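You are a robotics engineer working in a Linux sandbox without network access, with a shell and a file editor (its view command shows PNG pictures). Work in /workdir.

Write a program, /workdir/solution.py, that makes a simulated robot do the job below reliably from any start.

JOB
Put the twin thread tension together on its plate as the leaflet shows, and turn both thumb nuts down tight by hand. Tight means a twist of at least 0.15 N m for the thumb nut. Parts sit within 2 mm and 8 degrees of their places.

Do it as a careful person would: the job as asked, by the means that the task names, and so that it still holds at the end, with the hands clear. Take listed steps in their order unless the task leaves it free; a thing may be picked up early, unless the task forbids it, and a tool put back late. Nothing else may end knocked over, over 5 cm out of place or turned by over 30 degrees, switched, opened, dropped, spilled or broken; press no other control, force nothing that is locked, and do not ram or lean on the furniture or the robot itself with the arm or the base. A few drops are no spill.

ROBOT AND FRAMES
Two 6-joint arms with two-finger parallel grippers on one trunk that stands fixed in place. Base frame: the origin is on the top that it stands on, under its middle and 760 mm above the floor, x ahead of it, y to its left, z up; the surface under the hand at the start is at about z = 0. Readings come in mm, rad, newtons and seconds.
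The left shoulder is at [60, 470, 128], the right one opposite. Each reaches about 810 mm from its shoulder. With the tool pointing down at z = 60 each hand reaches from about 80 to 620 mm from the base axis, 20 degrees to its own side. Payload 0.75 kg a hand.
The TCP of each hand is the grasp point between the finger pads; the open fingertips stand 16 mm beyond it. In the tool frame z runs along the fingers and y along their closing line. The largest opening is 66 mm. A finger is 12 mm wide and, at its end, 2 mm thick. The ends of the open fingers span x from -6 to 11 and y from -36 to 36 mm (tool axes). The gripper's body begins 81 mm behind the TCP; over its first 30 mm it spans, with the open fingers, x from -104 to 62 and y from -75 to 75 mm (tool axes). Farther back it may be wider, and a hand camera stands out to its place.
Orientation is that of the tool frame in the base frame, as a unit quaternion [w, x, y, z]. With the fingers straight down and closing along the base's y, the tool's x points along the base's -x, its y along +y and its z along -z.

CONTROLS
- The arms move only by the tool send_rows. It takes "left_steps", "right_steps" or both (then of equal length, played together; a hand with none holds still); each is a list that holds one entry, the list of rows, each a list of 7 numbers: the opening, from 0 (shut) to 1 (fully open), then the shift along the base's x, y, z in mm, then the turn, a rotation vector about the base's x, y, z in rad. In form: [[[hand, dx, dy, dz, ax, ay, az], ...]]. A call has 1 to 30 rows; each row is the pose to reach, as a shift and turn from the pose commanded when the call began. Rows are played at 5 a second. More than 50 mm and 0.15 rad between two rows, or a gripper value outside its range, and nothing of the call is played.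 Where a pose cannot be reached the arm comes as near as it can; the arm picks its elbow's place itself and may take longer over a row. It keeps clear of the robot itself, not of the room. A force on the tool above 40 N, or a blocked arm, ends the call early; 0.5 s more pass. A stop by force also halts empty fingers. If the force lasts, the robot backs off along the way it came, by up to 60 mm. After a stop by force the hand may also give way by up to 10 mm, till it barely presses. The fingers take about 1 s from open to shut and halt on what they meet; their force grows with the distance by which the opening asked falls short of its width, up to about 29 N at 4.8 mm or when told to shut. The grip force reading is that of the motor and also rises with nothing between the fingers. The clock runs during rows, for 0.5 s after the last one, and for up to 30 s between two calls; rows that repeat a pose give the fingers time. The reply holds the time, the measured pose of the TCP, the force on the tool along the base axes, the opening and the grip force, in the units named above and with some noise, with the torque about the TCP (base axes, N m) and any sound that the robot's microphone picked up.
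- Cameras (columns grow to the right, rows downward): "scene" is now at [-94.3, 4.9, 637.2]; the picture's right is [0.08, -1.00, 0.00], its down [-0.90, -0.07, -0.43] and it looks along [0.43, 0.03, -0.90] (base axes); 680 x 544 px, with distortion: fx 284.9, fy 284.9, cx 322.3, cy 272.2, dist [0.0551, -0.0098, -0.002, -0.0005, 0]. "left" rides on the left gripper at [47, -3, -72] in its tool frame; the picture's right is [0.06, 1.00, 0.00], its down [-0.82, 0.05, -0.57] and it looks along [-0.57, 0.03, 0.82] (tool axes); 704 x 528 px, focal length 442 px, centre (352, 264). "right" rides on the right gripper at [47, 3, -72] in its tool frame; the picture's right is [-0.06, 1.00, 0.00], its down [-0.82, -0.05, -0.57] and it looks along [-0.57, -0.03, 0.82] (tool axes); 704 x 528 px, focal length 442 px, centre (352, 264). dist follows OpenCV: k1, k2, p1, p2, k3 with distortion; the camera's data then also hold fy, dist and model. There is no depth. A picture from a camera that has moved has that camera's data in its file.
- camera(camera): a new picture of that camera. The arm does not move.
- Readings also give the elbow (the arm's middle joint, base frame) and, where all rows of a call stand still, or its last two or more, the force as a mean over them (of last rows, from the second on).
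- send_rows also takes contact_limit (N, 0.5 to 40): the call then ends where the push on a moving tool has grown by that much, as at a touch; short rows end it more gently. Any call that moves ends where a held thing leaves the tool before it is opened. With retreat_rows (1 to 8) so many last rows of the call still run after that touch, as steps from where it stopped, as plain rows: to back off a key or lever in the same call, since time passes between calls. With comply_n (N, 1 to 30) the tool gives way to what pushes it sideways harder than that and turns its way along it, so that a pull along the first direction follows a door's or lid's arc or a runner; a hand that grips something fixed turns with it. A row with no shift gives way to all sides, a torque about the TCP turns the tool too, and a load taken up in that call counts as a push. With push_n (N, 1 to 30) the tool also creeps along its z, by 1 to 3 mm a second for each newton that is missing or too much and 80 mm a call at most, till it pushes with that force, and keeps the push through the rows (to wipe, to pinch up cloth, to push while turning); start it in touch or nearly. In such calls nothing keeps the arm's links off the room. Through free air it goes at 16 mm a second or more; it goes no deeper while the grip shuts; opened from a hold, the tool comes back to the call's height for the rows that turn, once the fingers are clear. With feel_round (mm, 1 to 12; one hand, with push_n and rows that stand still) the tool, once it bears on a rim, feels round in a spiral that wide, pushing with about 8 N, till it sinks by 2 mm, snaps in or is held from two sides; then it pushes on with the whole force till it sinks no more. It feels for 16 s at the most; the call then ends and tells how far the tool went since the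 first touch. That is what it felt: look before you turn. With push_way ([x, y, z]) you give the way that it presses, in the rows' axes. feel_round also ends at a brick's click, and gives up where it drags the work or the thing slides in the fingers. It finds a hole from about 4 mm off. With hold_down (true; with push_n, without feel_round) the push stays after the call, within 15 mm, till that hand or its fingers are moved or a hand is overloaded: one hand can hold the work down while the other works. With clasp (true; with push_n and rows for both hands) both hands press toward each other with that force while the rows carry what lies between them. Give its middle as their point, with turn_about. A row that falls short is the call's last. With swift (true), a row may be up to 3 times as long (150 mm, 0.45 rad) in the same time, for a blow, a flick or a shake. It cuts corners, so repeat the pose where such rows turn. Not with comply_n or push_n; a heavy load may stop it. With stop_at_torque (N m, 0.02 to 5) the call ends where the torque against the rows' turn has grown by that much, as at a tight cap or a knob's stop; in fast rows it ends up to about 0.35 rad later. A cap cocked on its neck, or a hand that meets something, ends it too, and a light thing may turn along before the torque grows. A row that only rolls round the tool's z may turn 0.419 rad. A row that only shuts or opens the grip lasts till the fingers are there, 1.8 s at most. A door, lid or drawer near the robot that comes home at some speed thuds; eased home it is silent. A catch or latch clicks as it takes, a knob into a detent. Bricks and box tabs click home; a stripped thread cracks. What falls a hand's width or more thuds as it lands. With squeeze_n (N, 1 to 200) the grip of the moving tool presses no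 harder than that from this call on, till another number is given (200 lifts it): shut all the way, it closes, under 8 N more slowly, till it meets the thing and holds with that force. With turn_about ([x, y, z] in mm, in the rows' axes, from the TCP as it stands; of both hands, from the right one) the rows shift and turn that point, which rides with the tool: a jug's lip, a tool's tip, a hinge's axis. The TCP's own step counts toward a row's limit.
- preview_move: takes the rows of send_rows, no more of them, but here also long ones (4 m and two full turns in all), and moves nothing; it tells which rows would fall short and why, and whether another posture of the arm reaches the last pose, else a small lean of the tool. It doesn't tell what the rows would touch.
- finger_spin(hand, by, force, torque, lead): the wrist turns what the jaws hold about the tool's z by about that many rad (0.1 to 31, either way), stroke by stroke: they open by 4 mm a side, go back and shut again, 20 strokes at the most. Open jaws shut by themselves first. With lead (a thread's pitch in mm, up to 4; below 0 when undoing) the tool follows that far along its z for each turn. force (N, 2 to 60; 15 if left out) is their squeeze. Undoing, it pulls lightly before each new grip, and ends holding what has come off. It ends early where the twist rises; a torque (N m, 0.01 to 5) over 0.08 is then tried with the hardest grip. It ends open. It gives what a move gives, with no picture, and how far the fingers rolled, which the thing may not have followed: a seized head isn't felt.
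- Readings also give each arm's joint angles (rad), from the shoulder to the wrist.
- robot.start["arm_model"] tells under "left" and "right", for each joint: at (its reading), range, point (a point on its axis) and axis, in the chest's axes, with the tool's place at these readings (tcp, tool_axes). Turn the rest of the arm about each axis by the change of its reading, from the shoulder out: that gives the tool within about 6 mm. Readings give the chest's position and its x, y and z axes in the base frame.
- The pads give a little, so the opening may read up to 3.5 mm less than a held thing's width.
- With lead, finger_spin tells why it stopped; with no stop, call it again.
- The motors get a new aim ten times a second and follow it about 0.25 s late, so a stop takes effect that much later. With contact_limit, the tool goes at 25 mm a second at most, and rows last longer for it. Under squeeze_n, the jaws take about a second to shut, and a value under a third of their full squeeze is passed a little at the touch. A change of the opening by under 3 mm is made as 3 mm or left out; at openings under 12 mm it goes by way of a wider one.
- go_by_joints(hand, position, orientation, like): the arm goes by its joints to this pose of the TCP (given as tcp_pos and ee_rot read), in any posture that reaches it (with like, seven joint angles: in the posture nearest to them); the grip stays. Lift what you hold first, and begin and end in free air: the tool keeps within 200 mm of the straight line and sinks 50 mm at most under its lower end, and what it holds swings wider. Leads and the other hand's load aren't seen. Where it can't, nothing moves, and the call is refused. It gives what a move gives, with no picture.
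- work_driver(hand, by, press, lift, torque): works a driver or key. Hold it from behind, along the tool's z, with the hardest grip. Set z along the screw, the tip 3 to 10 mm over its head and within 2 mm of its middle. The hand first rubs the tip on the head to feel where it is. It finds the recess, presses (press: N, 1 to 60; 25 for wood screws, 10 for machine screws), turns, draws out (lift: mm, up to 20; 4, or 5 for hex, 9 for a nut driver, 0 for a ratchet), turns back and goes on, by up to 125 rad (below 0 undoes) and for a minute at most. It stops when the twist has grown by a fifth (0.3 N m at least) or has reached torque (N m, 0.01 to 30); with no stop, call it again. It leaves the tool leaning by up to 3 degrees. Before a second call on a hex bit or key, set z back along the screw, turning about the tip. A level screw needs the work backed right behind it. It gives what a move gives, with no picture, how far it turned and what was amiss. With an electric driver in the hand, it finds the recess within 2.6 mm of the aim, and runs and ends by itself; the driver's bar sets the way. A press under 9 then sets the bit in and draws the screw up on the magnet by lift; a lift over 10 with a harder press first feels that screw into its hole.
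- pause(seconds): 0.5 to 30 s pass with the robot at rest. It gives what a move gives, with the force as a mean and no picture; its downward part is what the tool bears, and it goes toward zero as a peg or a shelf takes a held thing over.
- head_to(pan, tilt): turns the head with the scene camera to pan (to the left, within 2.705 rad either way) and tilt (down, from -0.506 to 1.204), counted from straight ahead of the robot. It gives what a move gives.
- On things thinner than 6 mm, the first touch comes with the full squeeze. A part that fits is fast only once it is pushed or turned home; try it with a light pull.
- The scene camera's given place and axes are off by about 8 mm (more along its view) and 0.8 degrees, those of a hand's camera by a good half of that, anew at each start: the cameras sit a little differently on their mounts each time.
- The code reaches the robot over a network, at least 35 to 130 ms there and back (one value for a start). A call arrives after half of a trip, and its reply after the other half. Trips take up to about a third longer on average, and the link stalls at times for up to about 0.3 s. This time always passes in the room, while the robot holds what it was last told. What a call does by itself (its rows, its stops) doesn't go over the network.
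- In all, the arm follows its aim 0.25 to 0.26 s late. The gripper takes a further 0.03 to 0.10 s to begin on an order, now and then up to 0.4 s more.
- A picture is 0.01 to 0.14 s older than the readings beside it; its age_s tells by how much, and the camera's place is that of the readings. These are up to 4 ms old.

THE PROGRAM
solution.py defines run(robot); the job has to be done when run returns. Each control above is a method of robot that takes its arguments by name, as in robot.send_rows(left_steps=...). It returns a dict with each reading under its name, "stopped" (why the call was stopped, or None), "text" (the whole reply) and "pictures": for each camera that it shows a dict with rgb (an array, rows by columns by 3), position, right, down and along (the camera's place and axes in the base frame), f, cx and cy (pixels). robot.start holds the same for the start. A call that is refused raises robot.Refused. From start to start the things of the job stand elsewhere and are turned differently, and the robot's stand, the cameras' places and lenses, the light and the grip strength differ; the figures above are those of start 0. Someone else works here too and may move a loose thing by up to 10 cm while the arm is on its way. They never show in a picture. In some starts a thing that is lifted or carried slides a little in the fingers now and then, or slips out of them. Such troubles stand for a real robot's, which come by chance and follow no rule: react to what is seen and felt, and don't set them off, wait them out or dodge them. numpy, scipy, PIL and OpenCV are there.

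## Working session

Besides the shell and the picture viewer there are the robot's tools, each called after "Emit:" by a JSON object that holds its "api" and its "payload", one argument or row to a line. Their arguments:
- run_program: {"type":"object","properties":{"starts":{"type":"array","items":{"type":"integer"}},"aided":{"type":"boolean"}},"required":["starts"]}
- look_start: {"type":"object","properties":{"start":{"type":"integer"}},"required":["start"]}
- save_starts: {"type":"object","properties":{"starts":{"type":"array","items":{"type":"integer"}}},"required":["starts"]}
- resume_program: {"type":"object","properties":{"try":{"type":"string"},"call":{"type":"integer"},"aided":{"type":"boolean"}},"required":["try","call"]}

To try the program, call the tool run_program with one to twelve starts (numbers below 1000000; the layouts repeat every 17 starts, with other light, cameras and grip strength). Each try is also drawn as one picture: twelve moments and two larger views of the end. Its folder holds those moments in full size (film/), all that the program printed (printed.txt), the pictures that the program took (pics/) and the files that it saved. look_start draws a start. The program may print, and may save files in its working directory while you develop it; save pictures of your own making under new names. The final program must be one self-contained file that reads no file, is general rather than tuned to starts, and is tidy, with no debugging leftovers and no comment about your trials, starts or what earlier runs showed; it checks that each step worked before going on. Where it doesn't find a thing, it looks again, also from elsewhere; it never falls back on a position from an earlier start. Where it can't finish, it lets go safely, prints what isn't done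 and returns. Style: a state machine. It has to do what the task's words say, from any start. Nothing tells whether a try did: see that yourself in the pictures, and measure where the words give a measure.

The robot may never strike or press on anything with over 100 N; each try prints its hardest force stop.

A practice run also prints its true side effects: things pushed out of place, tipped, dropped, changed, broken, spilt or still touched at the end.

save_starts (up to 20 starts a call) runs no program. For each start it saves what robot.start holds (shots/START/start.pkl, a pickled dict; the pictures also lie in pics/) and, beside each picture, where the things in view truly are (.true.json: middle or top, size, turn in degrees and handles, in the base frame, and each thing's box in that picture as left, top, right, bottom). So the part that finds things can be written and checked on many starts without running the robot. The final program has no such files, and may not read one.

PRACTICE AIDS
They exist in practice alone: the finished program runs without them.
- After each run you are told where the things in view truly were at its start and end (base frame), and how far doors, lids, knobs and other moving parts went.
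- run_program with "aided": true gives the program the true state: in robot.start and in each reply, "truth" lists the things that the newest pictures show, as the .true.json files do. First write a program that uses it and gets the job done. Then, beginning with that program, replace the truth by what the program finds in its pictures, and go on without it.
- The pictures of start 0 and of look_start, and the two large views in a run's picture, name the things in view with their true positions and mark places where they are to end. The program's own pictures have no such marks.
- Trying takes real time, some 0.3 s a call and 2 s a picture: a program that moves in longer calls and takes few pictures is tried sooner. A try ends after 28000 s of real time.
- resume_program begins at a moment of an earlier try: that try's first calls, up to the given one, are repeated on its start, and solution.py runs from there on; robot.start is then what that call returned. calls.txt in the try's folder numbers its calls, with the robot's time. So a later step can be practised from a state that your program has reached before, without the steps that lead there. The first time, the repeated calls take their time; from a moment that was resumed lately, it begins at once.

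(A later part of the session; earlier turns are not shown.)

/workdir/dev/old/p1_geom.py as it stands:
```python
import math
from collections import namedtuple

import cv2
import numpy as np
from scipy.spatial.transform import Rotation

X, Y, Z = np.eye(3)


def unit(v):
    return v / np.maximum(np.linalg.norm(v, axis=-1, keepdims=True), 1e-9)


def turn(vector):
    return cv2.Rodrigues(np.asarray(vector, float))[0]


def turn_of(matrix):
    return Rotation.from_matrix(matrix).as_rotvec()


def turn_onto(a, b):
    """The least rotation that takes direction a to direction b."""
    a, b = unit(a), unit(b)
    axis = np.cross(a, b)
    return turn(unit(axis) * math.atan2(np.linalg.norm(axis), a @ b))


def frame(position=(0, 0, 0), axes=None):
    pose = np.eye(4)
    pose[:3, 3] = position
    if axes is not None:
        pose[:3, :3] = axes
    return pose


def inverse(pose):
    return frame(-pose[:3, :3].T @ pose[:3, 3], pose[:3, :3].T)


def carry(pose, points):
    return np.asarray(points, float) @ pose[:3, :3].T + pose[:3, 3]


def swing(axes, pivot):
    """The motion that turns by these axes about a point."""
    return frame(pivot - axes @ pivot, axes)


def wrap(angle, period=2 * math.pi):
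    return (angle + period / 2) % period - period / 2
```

```bash
cd /workdir; ls dev runs shots | head -80; wc -l dev/p*.py; cat dev/build.sh; cat dev/p1_geom.py dev/p2_edges.py
```

```text
dev:
build.sh
calib.py
common.py
e1.py
e10.py
e2.py
e3.py
e4.py
e5.py
e6.py
e7.py
e8.py
e9.py
kin.py
mkresume.py
mont.py
old
p1_geom.py
p2_edges.py
p3_models.py
p4_scene.py
p5_arm.py
p7_job.py
p9_debug.py
plot.py
r_state.py
runs.py
show.py
viz.py
xlib.py

runs:
002_start3
003_start0
004_start0
005_start0
006_start0
006_start13
006_start5
006_start7
007_start0
008_start0
008_start13
008_start5
008_start7
009_start0
009_start8
010_start8
011_start0
011_start8
012_start8
013_start8
014_start0
014_start1
014_start5
014_start8

shots:
0
1
10
11
12
13
14
15
16
2
3
4
5
6
7
8
9
   53 dev/p1_geom.py
  219 dev/p2_edges.py
  102 dev/p3_models.py
   68 dev/p4_scene.py
  228 dev/p5_arm.py
  322 dev/p7_job.py
   94 dev/p9_debug.py
   25 dev/plot.py
 1111 total
#!/bin/bash
cd /workdir/dev; cat p1_geom.py p2_edges.py p3_models.py p4_scene.py p5_arm.py "$@" > ../solution.py; python -c "import ast;ast.parse(open('/workdir/solution.py').read())"
import math
from collections import namedtuple
from functools import partial

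import cv2
import numpy as np
from scipy.spatial.transform import Rotation

X, Y, Z = np.eye(3)


def unit(v):
    return v / np.maximum(np.linalg.norm(v, axis=-1, keepdims=True), 1e-9)


def turn(vector):
    return cv2.Rodrigues(np.asarray(vector, float))[0]


def turn_of(matrix):
    return Rotation.from_matrix(matrix).as_rotvec()


def turn_onto(a, b):
    """The least rotation that takes direction a to direction b."""
    a, b = unit(a), unit(b)
    axis = np.cross(a, b)
    return turn(unit(axis) * math.atan2(np.linalg.norm(axis), a @ b))


def frame(position=(0, 0, 0), axes=None):
    pose = np.eye(4)
    pose[:3, 3] = position
    if axes is not None:
        pose[:3, :3] = axes
    return pose


def inverse(pose):
    return frame(-pose[:3, :3].T @ pose[:3, 3], pose[:3, :3].T)


def carry(pose, points):
    return np.asarray(points, float) @ pose[:3, :3].T + pose[:3, 3]


def swing(axes, pivot):
    """The motion that turns by these axes about a point."""
    return frame(pivot - axes @ pivot, axes)


def wrap(angle, period=2 * math.pi):
    return (angle + period / 2) % period - period / 2


# ---------------------------------------------------------------- outlines
# An outline is an array with a row for each edge point: place (3), tangent (3, anticlockwise as
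# the eye sees it), the radius of the rounding, and the tint (3) by which inside exceeds outside.

def edge_points(points, tangents, tint, radius=0.0):
    rows = np.zeros((len(points), 10))
    rows[:, :3], rows[:, 3:6], rows[:, 6], rows[:, 7:] = points, tangents, radius, tint
    return rows


def edge_line(a, b, tint, radius=0.0, step=2.0):
    a, b = np.array(a, float), np.array(b, float)
    count = max(1, int(np.linalg.norm(b - a) / step))
    share = (np.arange(count) + 0.5) / count
    return edge_points(a + share[:, None] * (b - a), unit(b - a), tint, radius)


def edge_circle(centre, radius, tint, count=48):
    angle = np.arange(count) * 2 * math.pi / count
    out = np.stack([np.cos(angle), np.sin(angle), 0 * angle], axis=1)
    return edge_points(centre + radius * out, np.cross(Z, out), tint)


def faces_eye(rows, eye, slope=0.0):
    """How squarely the wall under each level edge point faces the eye."""
    wall = unit(np.cross(rows[:, 3:6], Z) + slope * Z)
    return np.sum(wall * unit(eye - rows[:, :3]), axis=1)


def edge_cone(foot, low, high, height, eye, tint, count=48):
    """The silhouette of an upright cone or cylinder with the radii low and high."""
    foot, slope = np.array(foot, float), (low - high) / height
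    bottom = edge_circle(foot, low, tint, count)
    top = edge_circle(foot + height * Z, high, tint, count)
    rows = [bottom[faces_eye(bottom, eye, slope) > 0.02], top[faces_eye(top, eye, slope) < -0.02]]
    reach = eye - foot
    graze = (low - slope * reach[2]) / max(math.hypot(reach[0], reach[1]), 1e-6)
    if abs(graze) < 0.97 and height > 6:
        for side in (1, -1):
            angle = math.atan2(reach[1], reach[0]) + side * math.acos(graze)
            out = np.array([math.cos(angle), math.sin(angle), 0])
            ends = [foot + low * out, foot + high * out + height * Z]
            rows.append(edge_line(*ends[::side], tint, step=1.5))
    return np.vstack(rows)


def edge_slab(half, corner, bottom, top, eye, tint, bevel=0.0, step=2.5):
    """The silhouette of a level slab with rounded corners."""
    a, b = half[0] - corner, half[1] - corner
    hubs = np.array([[a, b, 0], [-a, b, 0], [-a, -b, 0], [a, -b, 0]])
    arc = edge_circle(np.zeros(3), corner - bevel, tint, 4 * max(1, round(corner / 1.6)))
    rows = []
    for k, quarter in enumerate(np.split(arc, 4)):
        quarter[:, :3] += hubs[k]
        out = (corner - bevel) * (turn(Z * k * math.pi / 2) @ Y)
        rows += [quarter, edge_line(hubs[k] + out, hubs[(k + 1) % 4] + out, tint, step=step)]
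    rows = np.vstack(rows)
    rows[:, 2], rows[:, 6] = top - bevel, bevel
    rows[faces_eye(rows, eye) > 0, 2] = bottom + bevel
    return rows


def at_height(points, eye, height):
    """Where the lines of sight through these points cross a level plane."""
    share = (height - eye[2]) / (points[:, 2] - eye[2])
    return eye + share[:, None] * (points - eye)


def behind_post(points, eye, foot, radius, height):
    """Which points an upright cylinder hides."""
    hidden = np.zeros(len(points), bool)
    for level in foot[2] + np.linspace(0, height, 2 + int(height / 3)):
        near = np.linalg.norm(at_height(points, eye, level)[:, :2] - foot[:2], axis=1) < radius
        hidden |= near & (points[:, 2] < level + 0.5)
    return hidden


# ---------------------------------------------------------------- fitting outlines to pictures

FAINT_EDGE = 3.0
Fit = namedtuple('Fit', 'pose share score')


class Shot:
    """A picture from a hand camera, in which the poses of known outlines are measured."""

    def __init__(self, picture):
        self.rgb = picture['rgb'].astype(np.float32)
        self.f = picture['f']
        self.centre = np.array([picture['cx'], picture['cy']]) - 0.5
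        axes = np.array([picture['right'], picture['down'], picture['along']], float).T
        self.read = frame(picture['position'], turn(turn_of(axes)))
        self.blocked = np.zeros(self.rgb.shape[:2], np.uint8)
        self.gain = 200 / max(np.percentile(self.rgb[::4, ::4, 1], 85), 40)

    def pixels(self, points):
        return self.f * points[..., :2] / np.maximum(points[..., 2:], 1) + self.centre

    def rays(self, pixels):
        flat = (np.asarray(pixels, float) - self.centre) / self.f
        return unit(np.concatenate([flat, np.ones_like(flat[..., :1])], axis=-1))

    def block(self, points, margin=5):
        """Leaves out the region that the hull of these points covers."""
        hull = cv2.convexHull(np.clip(self.pixels(points), -4000, 4000).astype(np.int32))
        cv2.fillConvexPoly(self.blocked, hull, 1)
        cv2.polylines(self.blocked, [hull], True, 1, 2 * margin)

    def clear(self, pixels, border=3):
        height, width = self.blocked.shape
        u, v = np.round(pixels[..., 0]).astype(int), np.round(pixels[..., 1]).astype(int)
        inside = (u >= border) & (u < width - border) & (v >= border) & (v < height - border)
        return inside & (self.blocked[np.clip(v, 0, height - 1), np.clip(u, 0, width - 1)] == 0)

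    def colours(self, pixels):
        grid = np.asarray(pixels, np.float32).reshape(len(pixels), -1, 2)
        found = cv2.remap(self.rgb, grid, None, cv2.INTER_LINEAR, borderMode=cv2.BORDER_REPLICATE)
        return found.reshape(np.shape(pixels)[:-1] + (3,))

    def lay(self, outline, pose):
        """An outline's points in the camera's frame, their pixels, outward normals and tints."""
        rows = outline(inverse(pose)[:3, 3])
        points = carry(pose, rows[:, :3])
        out = unit(np.cross(points, rows[:, 3:6] @ pose[:3, :3].T))
        points = points + rows[:, 6:7] * out
        return points, self.pixels(points), unit(out[:, :2]), rows[:, 7:]

    def steps(self, pixels, normals, tints, reach):
        """The offset and strength of the best edge along each normal; no tint means any."""
        along = np.arange(-reach - 1.5, reach + 1.6, 0.5)
        line = pixels[:, None] + along[:, None] * normals[:, None]
        across = normals[:, None, ::-1] * (1.2, -1.2)
        profile = sum(self.colours(line + k * across) for k in (-1, 0, 1)) * self.gain / 3
        drop = profile[:, :-4] - profile[:, 4:]
        strength = np.where(tints.any(axis=1)[:, None], np.einsum('nsc,nc->ns', drop, tints),
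                            np.linalg.norm(drop, axis=2) / 1.7)
        before, here, after = strength[:, :-2], strength[:, 1:-1], strength[:, 2:]
        peaks = (here >= before) & (here > after) & self.clear(line[:, 3:-3])
        liking = np.sqrt(np.maximum(here, 0)) * peaks * np.exp(-0.7 * (along[3:-3] / reach) ** 2)
        best = np.arange(len(pixels)), liking.argmax(axis=1)
        bend = np.minimum(before[best] - 2 * here[best] + after[best], -1e-6)
        offset = along[3:-3][best[1]] + np.clip(0.25 * (before[best] - after[best]) / bend, -0.3, 0.3)
        return offset, np.where(liking[best] > 0, here[best], 0)

    def refine(self, outline, pose, expected, slack, pivot, reaches):
        """Draws an outline from pose onto the nearest edges, held to expected by its slack."""
        stiffness = np.diag(np.repeat(slack, 3) ** -2.0)
        for reach in reaches:
            points, pixels, normals, tints = self.lay(outline, pose)
            seen = self.clear(pixels)
            if seen.sum() < 8:
                return Fit(pose, 0.0, 0.0)
            points, pixels, normals = points[seen], pixels[seen], normals[seen]
            offset, strength = self.steps(pixels, normals, tints[seen], reach)
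            trust = np.clip((strength - FAINT_EDGE) / 25, 0, 1)
            flat = (pixels - self.centre) / self.f
            pull = np.column_stack([normals, -np.sum(normals * flat, axis=1)]) * self.f / points[:, 2:]
            slope = np.hstack([pull, np.cross(points - pivot, pull)])
            gone = pose @ inverse(expected)
            gone = np.concatenate([carry(gone, pivot) - pivot, turn_of(gone[:3, :3])])
            step = np.zeros(6)
            for scale in np.geomspace(reach, max(reach / 4, 0.7), 5):
                weight = trust / (1 + ((offset - slope @ step) / scale) ** 2) ** 2
                step = np.linalg.solve(slope.T * weight @ slope + stiffness,
                                       slope.T * weight @ offset - stiffness @ gone)
            pose = frame(step[:3]) @ swing(turn(step[3:]), pivot) @ pose
        miss = np.abs(offset - slope @ step)
        score = np.sum(np.sqrt(trust) * np.exp(-miss ** 2)) - 0.2 * gone @ stiffness @ gone
        return Fit(pose, np.mean((miss < 1.2) & (strength > FAINT_EDGE + 2)), score)

    def fit(self, outline, expected, slack, pivot=(0, 0, 0), reach=0):
        """The best fit of an outline that is expected at a pose, give or take slack (mm, rad).

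        With a reach (pixels), it is also sought that far from where it is expected."""
        dice = np.random.default_rng(0)

        def near(pose, shift, twist):
            return [frame(shift * a) @ swing(turn(twist * b), carry(pose, pivot)) @ pose
                    for a, b in [np.zeros((2, 3)), *dice.normal(size=(12, 2, 3))]]

        def refined(starts, reaches):
            return [self.refine(outline, start, expected, slack, carry(expected, pivot), reaches)
                    for start in starts]

        starts = near(expected, 0.6 * slack[0], 0.6 * slack[1])
        starts = self.search(outline, starts, reach) if reach else starts
        fits = refined(starts, (12, 9, 6, 4, 2.5, 2)) + refined([expected], (3, 2.5, 2))
        best = max(fits, key=lambda fit: fit.score)
        return max(refined(near(best.pose, 0.3, 0.5 * slack[1]), (6, 4, 2.5, 2, 2)) + [best],
                   key=lambda fit: fit.score)

    def search(self, outline, poses, reach, keep=8):
        """Slides the outline at each pose over the picture; returns the best matching poses."""
        small = cv2.GaussianBlur(cv2.resize(self.rgb, None, fx=0.25, fy=0.25,
                                            interpolation=cv2.INTER_AREA), (0, 0), 0.8)
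        slopes = np.stack([cv2.Sobel(small, -1, 1, 0), cv2.Sobel(small, -1, 0, 1)], axis=2)
        slopes[self.blocked[2::4, 2::4] > 0] = 0
        span = int(reach / 4)
        slopes = np.pad(slopes * self.gain / 8, ((2 * span, 2 * span),) * 2 + ((0, 0),) * 2)
        found = []
        for pose in poses:
            points, pixels, normals, tints = self.lay(outline, pose)
            score = np.zeros((2 * span + 1,) * 2, np.float32)
            cells = np.round((pixels - 1.5) / 4).astype(int) + span
            for (u, v), normal, tint in zip(cells, normals, tints):
                patch = slopes[max(v, 0):v + 2 * span + 1, max(u, 0):u + 2 * span + 1]
                if min(u, v) < 0 or patch.shape[:2] != score.shape:
                    continue
                wanted = np.outer(-normal, tint if tint.any() else (0.33,) * 3).astype(np.float32)
                match = patch.reshape(score.shape + (6,)) @ wanted.ravel()
                match = match if tint.any() else np.abs(match)
                score += match / (np.abs(match) + 8)
            v, u = np.unravel_index(score.argmax(), score.shape)
            middle = np.median(pixels, axis=0)
            moved = turn_onto(self.rays(middle), self.rays(middle + 4 * (np.array([u, v]) - span)))
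            found.append((score.max(), frame(axes=moved) @ pose))
        return [pose for _, pose in sorted(found, key=lambda item: -item[0])[:keep]]
```

```bash
cd /workdir; cat dev/p3_models.py dev/p4_scene.py
```

```text
# ---------------------------------------------------------------- the shapes of things (mm)

ANY, DARK, RED, BLUE = (0, 0, 0), (-0.33, -0.33, -0.33), (0.2, -1, 0), (-0.6, -0.5, 0.2)
CREAM, GREEN, WOOD = (0.9, 0.3, -0.5), (-0.7, -0.2, 0), (0.7, 0, -0.9)
STEEL, CHROME = (-0.9, -0.3, 0.6), (-0.7, 0, 0.7)

SLAB_TOP, THREAD_START, STUD_TIP, STUD_RADIUS, STUD_APART = 45.8, 76.3, 88.4, 2.95, 72
PEG_SEAT, PEG_APART, HOLE_RADIUS = 22, 70, 3.5
FINGERTIP, PINCH_X, FULL_OPENING = 16, 3.4, 66

Kind = namedtuple('Kind', 'name radius height')
PAD, DISC = Kind('felt pad', 17, 4), Kind('tension disc', 15, 4)
SPRING, NUT = Kind('tension spring', 12, 22), Kind('thumb nut', 14.5, 15)
LEAFLET_ORDER = (PAD, DISC, DISC, SPRING, NUT)
PEGS = [np.array([x * PEG_APART / 2, y * PEG_APART / 2, PEG_SEAT]) for x in (1, -1) for y in (1, -1)]


def stud_foot(side):
    return np.array([0, side * STUD_APART / 2, SLAB_TOP])


def near_arc(centre, radius, eye, count=48):
    """The half of a level rim that is seen over its own wall."""
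    rim = edge_circle(centre, radius, ANY, count)
    return rim[faces_eye(rim, eye) > 0.15]


def part_outline(kind, eye, foot=np.zeros(3)):
    """The edges of an upright part whose underside has its middle at foot."""
    top = foot + kind.height * Z
    if kind is NUT:
        face, rim = edge_circle(top, 13.1, BLUE, 64), edge_circle(foot, 14.23, BLUE, 64)
        ribs = edge_cone(foot, kind.radius, kind.radius, 13, eye, BLUE)
        return np.vstack([face[faces_eye(face, eye) < -0.35], near_arc(top, 13.1, eye, 64),
                          rim[faces_eye(rim, eye) > 0.25], ribs[np.abs(ribs[:, 5]) > 0.5]])
    if kind is PAD:
        rims = [edge_cone(foot, kind.radius, kind.radius, kind.height, eye, RED)]
    elif kind is DISC:
        rims = [edge_circle(top - 0.9 * Z, kind.radius, ANY), near_arc(foot + 0.55 * Z, kind.radius, eye)]
    else:
        rims = [edge_circle(top, 8.05, ANY, 40), near_arc(top - 1.7 * Z, 8.05, eye, 40),
                near_arc(foot + 1.6 * Z, kind.radius, eye), near_arc(foot, kind.radius, eye)]
    return np.vstack(rims + [edge_circle(top, HOLE_RADIUS, ANY, 16)])


def part_hull(kind):
    ring = edge_circle(np.zeros(3), kind.radius, ANY, 16)[:, :3]
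    return np.vstack([ring, ring * (0.8 if kind is SPRING else 1) + kind.height * Z])


def unhidden(rows, eye, parts):
    """The edge points that none of these (kind, foot) parts hides."""
    for kind, foot in parts:
        rows = rows[~behind_post(rows[:, :3], eye, foot, kind.radius + 1.5, kind.height)]
    return rows


def board_outline(eye, parts=()):
    board = unhidden(edge_slab((62, 62), 1.51, 0, 8, eye, WOOD, 1.5, 3), eye, parts)
    return np.vstack([board] + [part_outline(kind, eye, foot) for kind, foot in parts])


def plate_outline(eye, parts=()):
    face = edge_slab((33.8, 74.85), 12.25, SLAB_TOP - 4.4, SLAB_TOP, eye, CREAM)
    below = np.abs(at_height(face[:, :3], eye, 8)[:, :2])
    face = face[(face[:, 2] > SLAB_TOP - 1) | (below < (38, 93)).all(axis=1)]
    base = edge_slab((39.7, 94.6), 1.51, 0, 8, eye, GREEN, 1.5, 3.5)
    base = base[(np.abs(at_height(base[:, :3], eye, SLAB_TOP)[:, :2]) > (36, 77)).any(axis=1)]
    rows = [face, base, edge_circle((0, 0, SLAB_TOP + 0.7), 4.5, STEEL, 20)]
    for side in (1, -1):
        foot, shank = stud_foot(side), THREAD_START - SLAB_TOP
        plain = edge_cone(foot, STUD_RADIUS, STUD_RADIUS, shank, eye, DARK, 16)
        rows += [plain[plain[:, 2] < THREAD_START - 1],
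                 edge_cone(foot + shank * Z, STUD_RADIUS, STUD_RADIUS, STUD_TIP - 1.5 - THREAD_START,
                           eye, STEEL, 24)]
    return unhidden(np.vstack(rows), eye, parts)


def finger_corners(opening, side, rise=0):
    """The corners of a finger's section at this height over its tip, in the tool frame."""
    tip = np.array([[8.33, -0.05, 0], [8.33, 1.85, 0], [-1.47, 1.85, 0], [-1.47, -0.11, 0]])
    flare = np.array([[0.199, 0.103, -1], [0.199, 0.443, -1], [-0.366, 0.443, -1], [-0.366, 0.103, -1]])
    return (tip + rise * flare + (0, opening / 2, FINGERTIP)) * (1, side, 1)


def fingers_outline(opening):
    rows = []
    for side in (1, -1):
        tip, low, high, higher = (finger_corners(opening, side, rise) for rise in (0, 1.5, 22, 50))
        end = (tip[0] + 0.12 * (tip[3] - tip[0]), tip[3] + 0.08 * (tip[0] - tip[3]))
        for ends in ((high[1], low[1]), end, (low[3], higher[3])):
            rows.append(edge_line(*ends[::side], DARK, step=0.7))
    return np.vstack(rows)


def hand_points(opening):
    """Points on the fingers and on the gripper's body, in the tool frame."""
    fingers = [finger_corners(opening, side, rise) for side in (1, -1) for rise in range(0, 81, 10)]
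    body = np.mgrid[-104:62:9j, -75:75:9j, -111:-81:2j].reshape(3, -1).T
    return np.vstack(fingers + [body])


# ---------------------------------------------------------------- the table from the scene camera

class TopView:
    """The scene picture laid flat on the table, its colours taken relative to the table's."""
    CELL, FAR, NEAR, WIDE, LEVEL = 2.0, 480, -100, 600, 10

    def __init__(self, picture):
        xs, ys = np.meshgrid(np.arange(self.FAR, self.NEAR, -self.CELL),
                             np.arange(self.WIDE, -self.WIDE, -self.CELL), indexing='ij')
        self.places = np.dstack([xs, ys, np.full_like(xs, self.LEVEL)])
        self.eye = np.array(picture['position'], float)
        axes = np.array([picture['right'], picture['down'], picture['along']])
        lens = np.array([[picture['f'], 0, picture['cx'] - 0.5],
                         [0, picture.get('fy', picture['f']), picture['cy'] - 0.5], [0, 0, 1]])
        pixels = cv2.projectPoints((self.places - self.eye).reshape(-1, 3) @ axes.T, np.zeros(3),
                                   np.zeros(3), lens, np.array(picture.get('dist', np.zeros(5))))[0]
        flat = cv2.remap(picture['rgb'], pixels.reshape(xs.shape + (2,)).astype(np.float32), None,
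                         cv2.INTER_LINEAR).astype(np.float32)
        table = np.median(flat[(np.abs(xs - 200) < 140) & (np.abs(ys) < 320)], axis=0)
        self.shade = cv2.GaussianBlur(flat, (0, 0), 1) / table + 0.03
        red, green, blue = self.shade.transpose(2, 0, 1)
        self.warm = (red - blue) / (red + blue)
        self.green = (green - red) / (green + red)
        self.blue = (blue - green) / (blue + green)

    def place(self, u, v):
        return np.array([self.FAR - v * self.CELL, self.WIDE - u * self.CELL, 0])

    def plate(self):
        """The pose of the plate, known by the green foot that shows around its cream top."""
        green = np.clip(self.green, 0, 0.12).astype(np.float32)
        green *= self.shade[..., 0] > 0.2
        v, u = np.mgrid[-45:46, -65:66] * -self.CELL
        best = 0.55, None
        for yaw in np.arange(-0.5, 0.51, 0.025):
            x, y = u * math.sin(yaw) + v * math.cos(yaw), u * math.cos(yaw) - v * math.sin(yaw)
            foot = (np.abs(x) < 41) & (np.abs(y) < 95) & ~((x > -16) & (np.abs(y) < 80))
            match = cv2.matchTemplate(green, foot.astype(np.float32), cv2.TM_CCOEFF_NORMED)
            _, score, _, (column, row) = cv2.minMaxLoc(match)
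            if score > best[0]:
                best = score, frame(self.place(column + 65, row + 45), turn(Z * yaw))
        return best[1]

    def boards(self):
        """The poses of the square wooden peg boards."""
        wood = cv2.morphologyEx((self.warm > 0.16).astype(np.uint8), cv2.MORPH_OPEN, np.ones((3, 3)))
        found = []
        for contour in cv2.findContours(wood, cv2.RETR_EXTERNAL, cv2.CHAIN_APPROX_SIMPLE)[0]:
            (u, v), sides, angle = cv2.minAreaRect(contour)
            if 108 < min(sides) * self.CELL and max(sides) * self.CELL < 150:
                yaw = wrap(-math.radians(angle), math.pi / 2)
                found.append(frame(self.place(u, v), turn(Z * yaw)))
        return found

    def spots(self, layer, radius, least):
        """Where a round patch of this radius stands out in the layer, best first."""
        reach = np.hypot(*np.mgrid[-16:17, -16:17]) * self.CELL
        core, ring = reach < 0.8 * radius, np.abs(reach - radius - 9) < 3
        kernel = (core / core.sum() - ring / ring.sum()).astype(np.float32)
        score = cv2.filter2D(layer.astype(np.float32), -1, kernel)
        peaks = np.argwhere((score > least) & (score == cv2.dilate(score, np.ones((13, 13)))))
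        return [self.place(u, v) for v, u in sorted(peaks, key=lambda at: -score[tuple(at)])]

    def nuts(self):
        dark = np.clip((0.75 - self.shade[..., 0]) * 4, 0, 1) * (self.shade[..., 2] > 0.27)
        return self.spots(np.clip(self.blue / 0.1, 0, 1) * dark, 14, 0.5)
```

```bash
cd /workdir; cat dev/p5_arm.py
```

```text
# ---------------------------------------------------------------- the arms

JOINTS = [0, 1, 3, 4, 5, 6]
BASE, SHOULDER, ELBOW, FOREARM, WRIST, ROLL = range(6)


class Trouble(Exception):
    """A step did not come off."""


def fingers_down(position, yaw=0.0, point=(0, 0, 0), lean=0.0):
    """The tool pose that points down and has this point of the tool at position."""
    axes = turn(Z * yaw) @ np.diag([-1.0, 1, -1]) @ turn(Y * lean)
    return frame(position - axes @ point, axes)


def lifted(pose, height):
    return frame(Z * height) @ pose


class Chain:
    """The kinematics of an arm, from the robot's own model of it."""

    def __init__(self, model, chest):
        self.at = np.array(model['at'])[JOINTS]
        self.points = np.array(model['point'])[JOINTS] + chest
        self.axes = unit(np.array(model['axis'])[JOINTS])
        self.tool = frame(model['tcp'] + chest, turn(turn_of(np.transpose(model['tool_axes']))))
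        self.roll_sign = np.sign(self.axes[ROLL] @ self.tool[:3, 2])
        self.points[ROLL], self.axes[ROLL] = self.tool[:3, 3], self.roll_sign * self.tool[:3, 2]
        self.shoulder = self.points[SHOULDER]
        self.wrist = carry(inverse(self.tool), self.points[WRIST])
        self.length = np.linalg.norm(np.diff(self.points[[SHOULDER, ELBOW, WRIST]], axis=0), axis=1).sum()

    def pose(self, angles, point=(0, 0, 0)):
        """The tool's pose, and how a point of it shifts and turns with each joint."""
        moved, pivots, axes = np.eye(4), [], []
        for pivot, axis, angle in zip(self.points, self.axes, angles - self.at):
            pivots.append(carry(moved, pivot))
            axes.append(moved[:3, :3] @ axis)
            moved = moved @ swing(turn(axis * angle), pivot)
        pose = moved @ self.tool
        return pose, np.hstack([np.cross(axes, carry(pose, point) - pivots), axes]).T

    def leaned(self, pose):
        """The pose, leaned outward about the TCP as far as the arm needs to reach it."""
        axis = unit(np.cross(pose[:3, 3] - self.shoulder, Z))
        for _ in range(50):
            if np.linalg.norm(carry(pose, self.wrist) - self.shoulder) < self.length - 12:
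                return pose
            pose = swing(turn(0.01 * axis), pose[:3, 3]) @ pose
        raise Trouble('a place is out of reach')

    def solve(self, goal, angles):
        """The joint angles for a pose, in the posture nearest to the given angles."""
        for _ in range(30):
            pose, slopes = self.pose(angles)
            miss = np.concatenate([goal[:3, 3] - pose[:3, 3], turn_of(goal[:3, :3] @ pose[:3, :3].T)])
            step = np.linalg.lstsq(slopes, miss, rcond=1e-5)[0]
            angles = angles + step / max(1, np.abs(step).max() / 0.4)
            if np.abs(step).max() < 1e-5:
                break
        return angles

    def slack(self, angles):
        """How far each joint's aim leads it while it turns down and up, by sag and friction."""
        reach = np.linalg.norm((self.pose(angles)[0][:3, 3] - self.shoulder)[:2])
        return (np.array([-2, -6 - 0.06 * reach, -8 - 0.025 * reach, -2, -4, -3]) / 1000,
                np.array([2, 3 - 0.012 * reach, 4 - 0.016 * reach, 2, 5, 3]) / 1000)


class Arm:
    """One arm with its camera. Poses are in the base frame as this arm's camera has taught it."""

    def __init__(self, robot, name, side):
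        self.robot, self.name, self.side = robot, name, side
        self.chain = Chain(robot.start['arm_model'][name], np.array(robot.start['chest position']))
        self.bias = np.zeros(6)
        self.doubt = np.diag(np.array([0, 0.015, 0.02, 0.035, 0.035, 0]) ** 2)
        self.opening = FULL_OPENING
        self.note(robot.start)
        self.mount = inverse(self.pose) @ Shot(robot.start['pictures'][name]).read
        self.aim = self.taught_at = self.angles

    def note(self, reply):
        read = frame(reply[self.name + '_tcp_pos'],
                     Rotation.from_quat(np.roll(reply[self.name + '_ee_rot'], -1)).as_matrix())
        self.angles = self.chain.solve(read, np.array(reply[self.name + '_joint angles'])[JOINTS])
        self.width = reply[self.name + '_gripper_width']
        self.force = np.array(reply[self.name + '_wrist_force'])
        self.twist = -read[:3, 2] @ reply[self.name + '_wrist_torque']
        self.reply = reply

    @property
    def pose(self):
        return self.chain.pose(self.angles + self.bias)[0]

    # -- moving

    def anchor(self):
        """Sends the arm to where it stands, so that its commanded pose is known exactly."""
        self.aim = self.angles
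        pose = self.chain.pose(self.aim)[0]
        self.note(self.robot.go_by_joints(
            hand=self.name, position=pose[:3, 3].tolist(), like=self.reply[self.name + '_joint angles'],
            orientation=np.roll(Rotation.from_matrix(pose[:3, :3]).as_quat(), 1).tolist()))

    def rows(self, aims):
        start = self.chain.pose(self.aim)[0]
        rows = [[self.opening / FULL_OPENING, *(pose[:3, 3] - start[:3, 3]),
                 *turn_of(pose[:3, :3] @ start[:3, :3].T)]
                for pose, _ in map(self.chain.pose, aims)]
        return {self.name + '_steps': [np.array(rows).tolist()]}

    def send(self, aims, rest=1, **options):
        """Commands these joint angles in turn."""
        aims = aims + aims[-1:] * rest
        for batch in (aims[k:k + 30] for k in range(0, len(aims), 30)):
            self.note(self.robot.send_rows(**self.rows(batch), **options))
            if self.reply['stopped'] or 'out of reach' in self.reply['text']:
                self.aim = self.angles
                raise Trouble(f'the {self.name} arm was stopped: {self.reply["stopped"] or "out of reach"}')
            self.aim = batch[-1]

    def plan(self, goals, step):
        """The aims that take the tool along straight lines through these poses."""
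        here, path = self.pose, [self.angles]
        for goal in map(self.chain.leaned, goals):
            shift, twist = goal[:3, 3] - here[:3, 3], turn_of(goal[:3, :3] @ here[:3, :3].T)
            count = 1 + int(max(np.linalg.norm(shift), np.linalg.norm(twist) * 280) / step)
            for share in np.arange(1, count + 1) / count:
                between = frame(here[:3, 3] + share * shift, turn(share * twist) @ here[:3, :3])
                path.append(self.chain.solve(between, path[-1] + self.bias) - self.bias)
            here = goal
        lead, aims = self.aim - self.angles, []
        for angles, ahead in zip(path, path[1:] + path[-1:]):
            lead = np.clip(lead + 10 * (ahead - angles), *self.chain.slack(angles))
            aims.append(angles + lead)
        return aims

    def move(self, *goals, step=25):
        self.send(self.plan(goals, step))

    def can_move(self, *goals):
        try:
            return 'fall short' not in self.robot.preview_move(**self.rows(self.plan(goals, 60)[-30:]))['text']
        except Trouble:
            return False

    def nudge(self, joints, axes, shift, point):
        """Shifts a point of the tool along some base axes, using as many joints and no others."""
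        slopes = self.chain.pose(self.angles + self.bias, point)[1]
        step = np.zeros(6)
        step[joints] = np.linalg.solve(slopes[np.ix_(axes, joints)], shift)
        lead = self.aim - self.angles
        low, high = self.chain.slack(self.angles)
        taut = np.clip(lead + 10 * step, np.minimum(low, lead), np.maximum(high, lead))
        self.send([self.angles + taut, self.angles + taut + step])

    def settle(self, goal, point, across, below, above):
        """Brings a point of the tool to its place at goal, within these distances (mm)."""
        goal = self.chain.leaned(goal)
        for _ in range(16):
            miss = carry(goal, point) - carry(self.pose, point)
            aside = np.linalg.norm(miss[:2])
            if aside > 4 or abs(miss[2]) > 7 or np.linalg.norm(np.cross(goal[:3, 2], self.pose[:3, 2])) > 0.03:
                self.move(goal, step=8)
            elif not -above < miss[2] < below:
                self.nudge([SHOULDER], [2], miss[2:], point)
            elif aside > across:
                self.nudge([BASE, WRIST], [0, 1], miss[:2], point)
            else:
                return True
        return False

    def roll(self, by, step=0.4, **options):
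        """Turns the hand about its own axis, clockwise as seen from behind it."""
        count = 1 + int(abs(by) / step)
        way = np.eye(6)[ROLL] * self.chain.roll_sign * by / count
        self.send([self.aim + way * (k + 1) for k in range(count)], rest=2, **options)

    def set_fingers(self, opening, **options):
        self.opening = opening
        self.send([self.aim], rest=4, **options)

    def let_go(self, opening):
        """Stops pressing on anything, then opens."""
        self.move()
        self.set_fingers(opening)

    # -- seeing

    def calibrate(self):
        """Finds how the camera sits on the hand from the edges of the open fingers."""
        fit = self.snap().fit(lambda eye: fingers_outline(self.width), inverse(self.mount), (6, 0.03), reach=70)
        if fit.share < 0.7:
            raise Trouble(f'the {self.name} camera does not show its fingers')
        self.mount = inverse(fit.pose)

    def snap(self):
        return Shot(self.robot.camera(camera=self.name)['pictures'][self.name])

    def look(self):
        shot = self.snap()
        for side in (1, -1):
            finger = np.vstack([finger_corners(self.width, side, rise) for rise in (0, 70)])
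            shot.block(carry(inverse(self.mount), finger))
        return shot

    def measure(self, shot, outline, expected, slack, pivot=(0, 0, 0), reach=0):
        """Fits an outline to a picture just taken; the poses are in the base frame."""
        eye = self.pose @ self.mount
        fit = shot.fit(outline, inverse(eye) @ expected, slack, pivot, reach)
        return fit._replace(pose=eye @ fit.pose)

    def learn(self, level):
        """Corrects the joints' offsets by the measured pose of a thing that stands on the table."""
        seen = inverse(self.pose) @ level
        self.doubt = self.doubt + np.diag([0, 1, 1, 1, 1, 0]) * 1e-4 * np.sum((self.angles - self.taught_at) ** 2)
        slopes = self.chain.pose(self.angles + self.bias, seen[:3, 3])[1][2:5]
        miss = np.array([-level[2, 3], *turn_of(turn_onto(level[:3, 2], Z))[:2]])
        noise = np.diag([1.5, 0.006, 0.006]) ** 2
        gain = self.doubt @ slopes.T @ np.linalg.inv(slopes @ self.doubt @ slopes.T + noise)
        self.bias, self.doubt = self.bias + gain @ miss, self.doubt - gain @ slopes @ self.doubt
        self.taught_at = self.angles
        return self.pose @ seen
```

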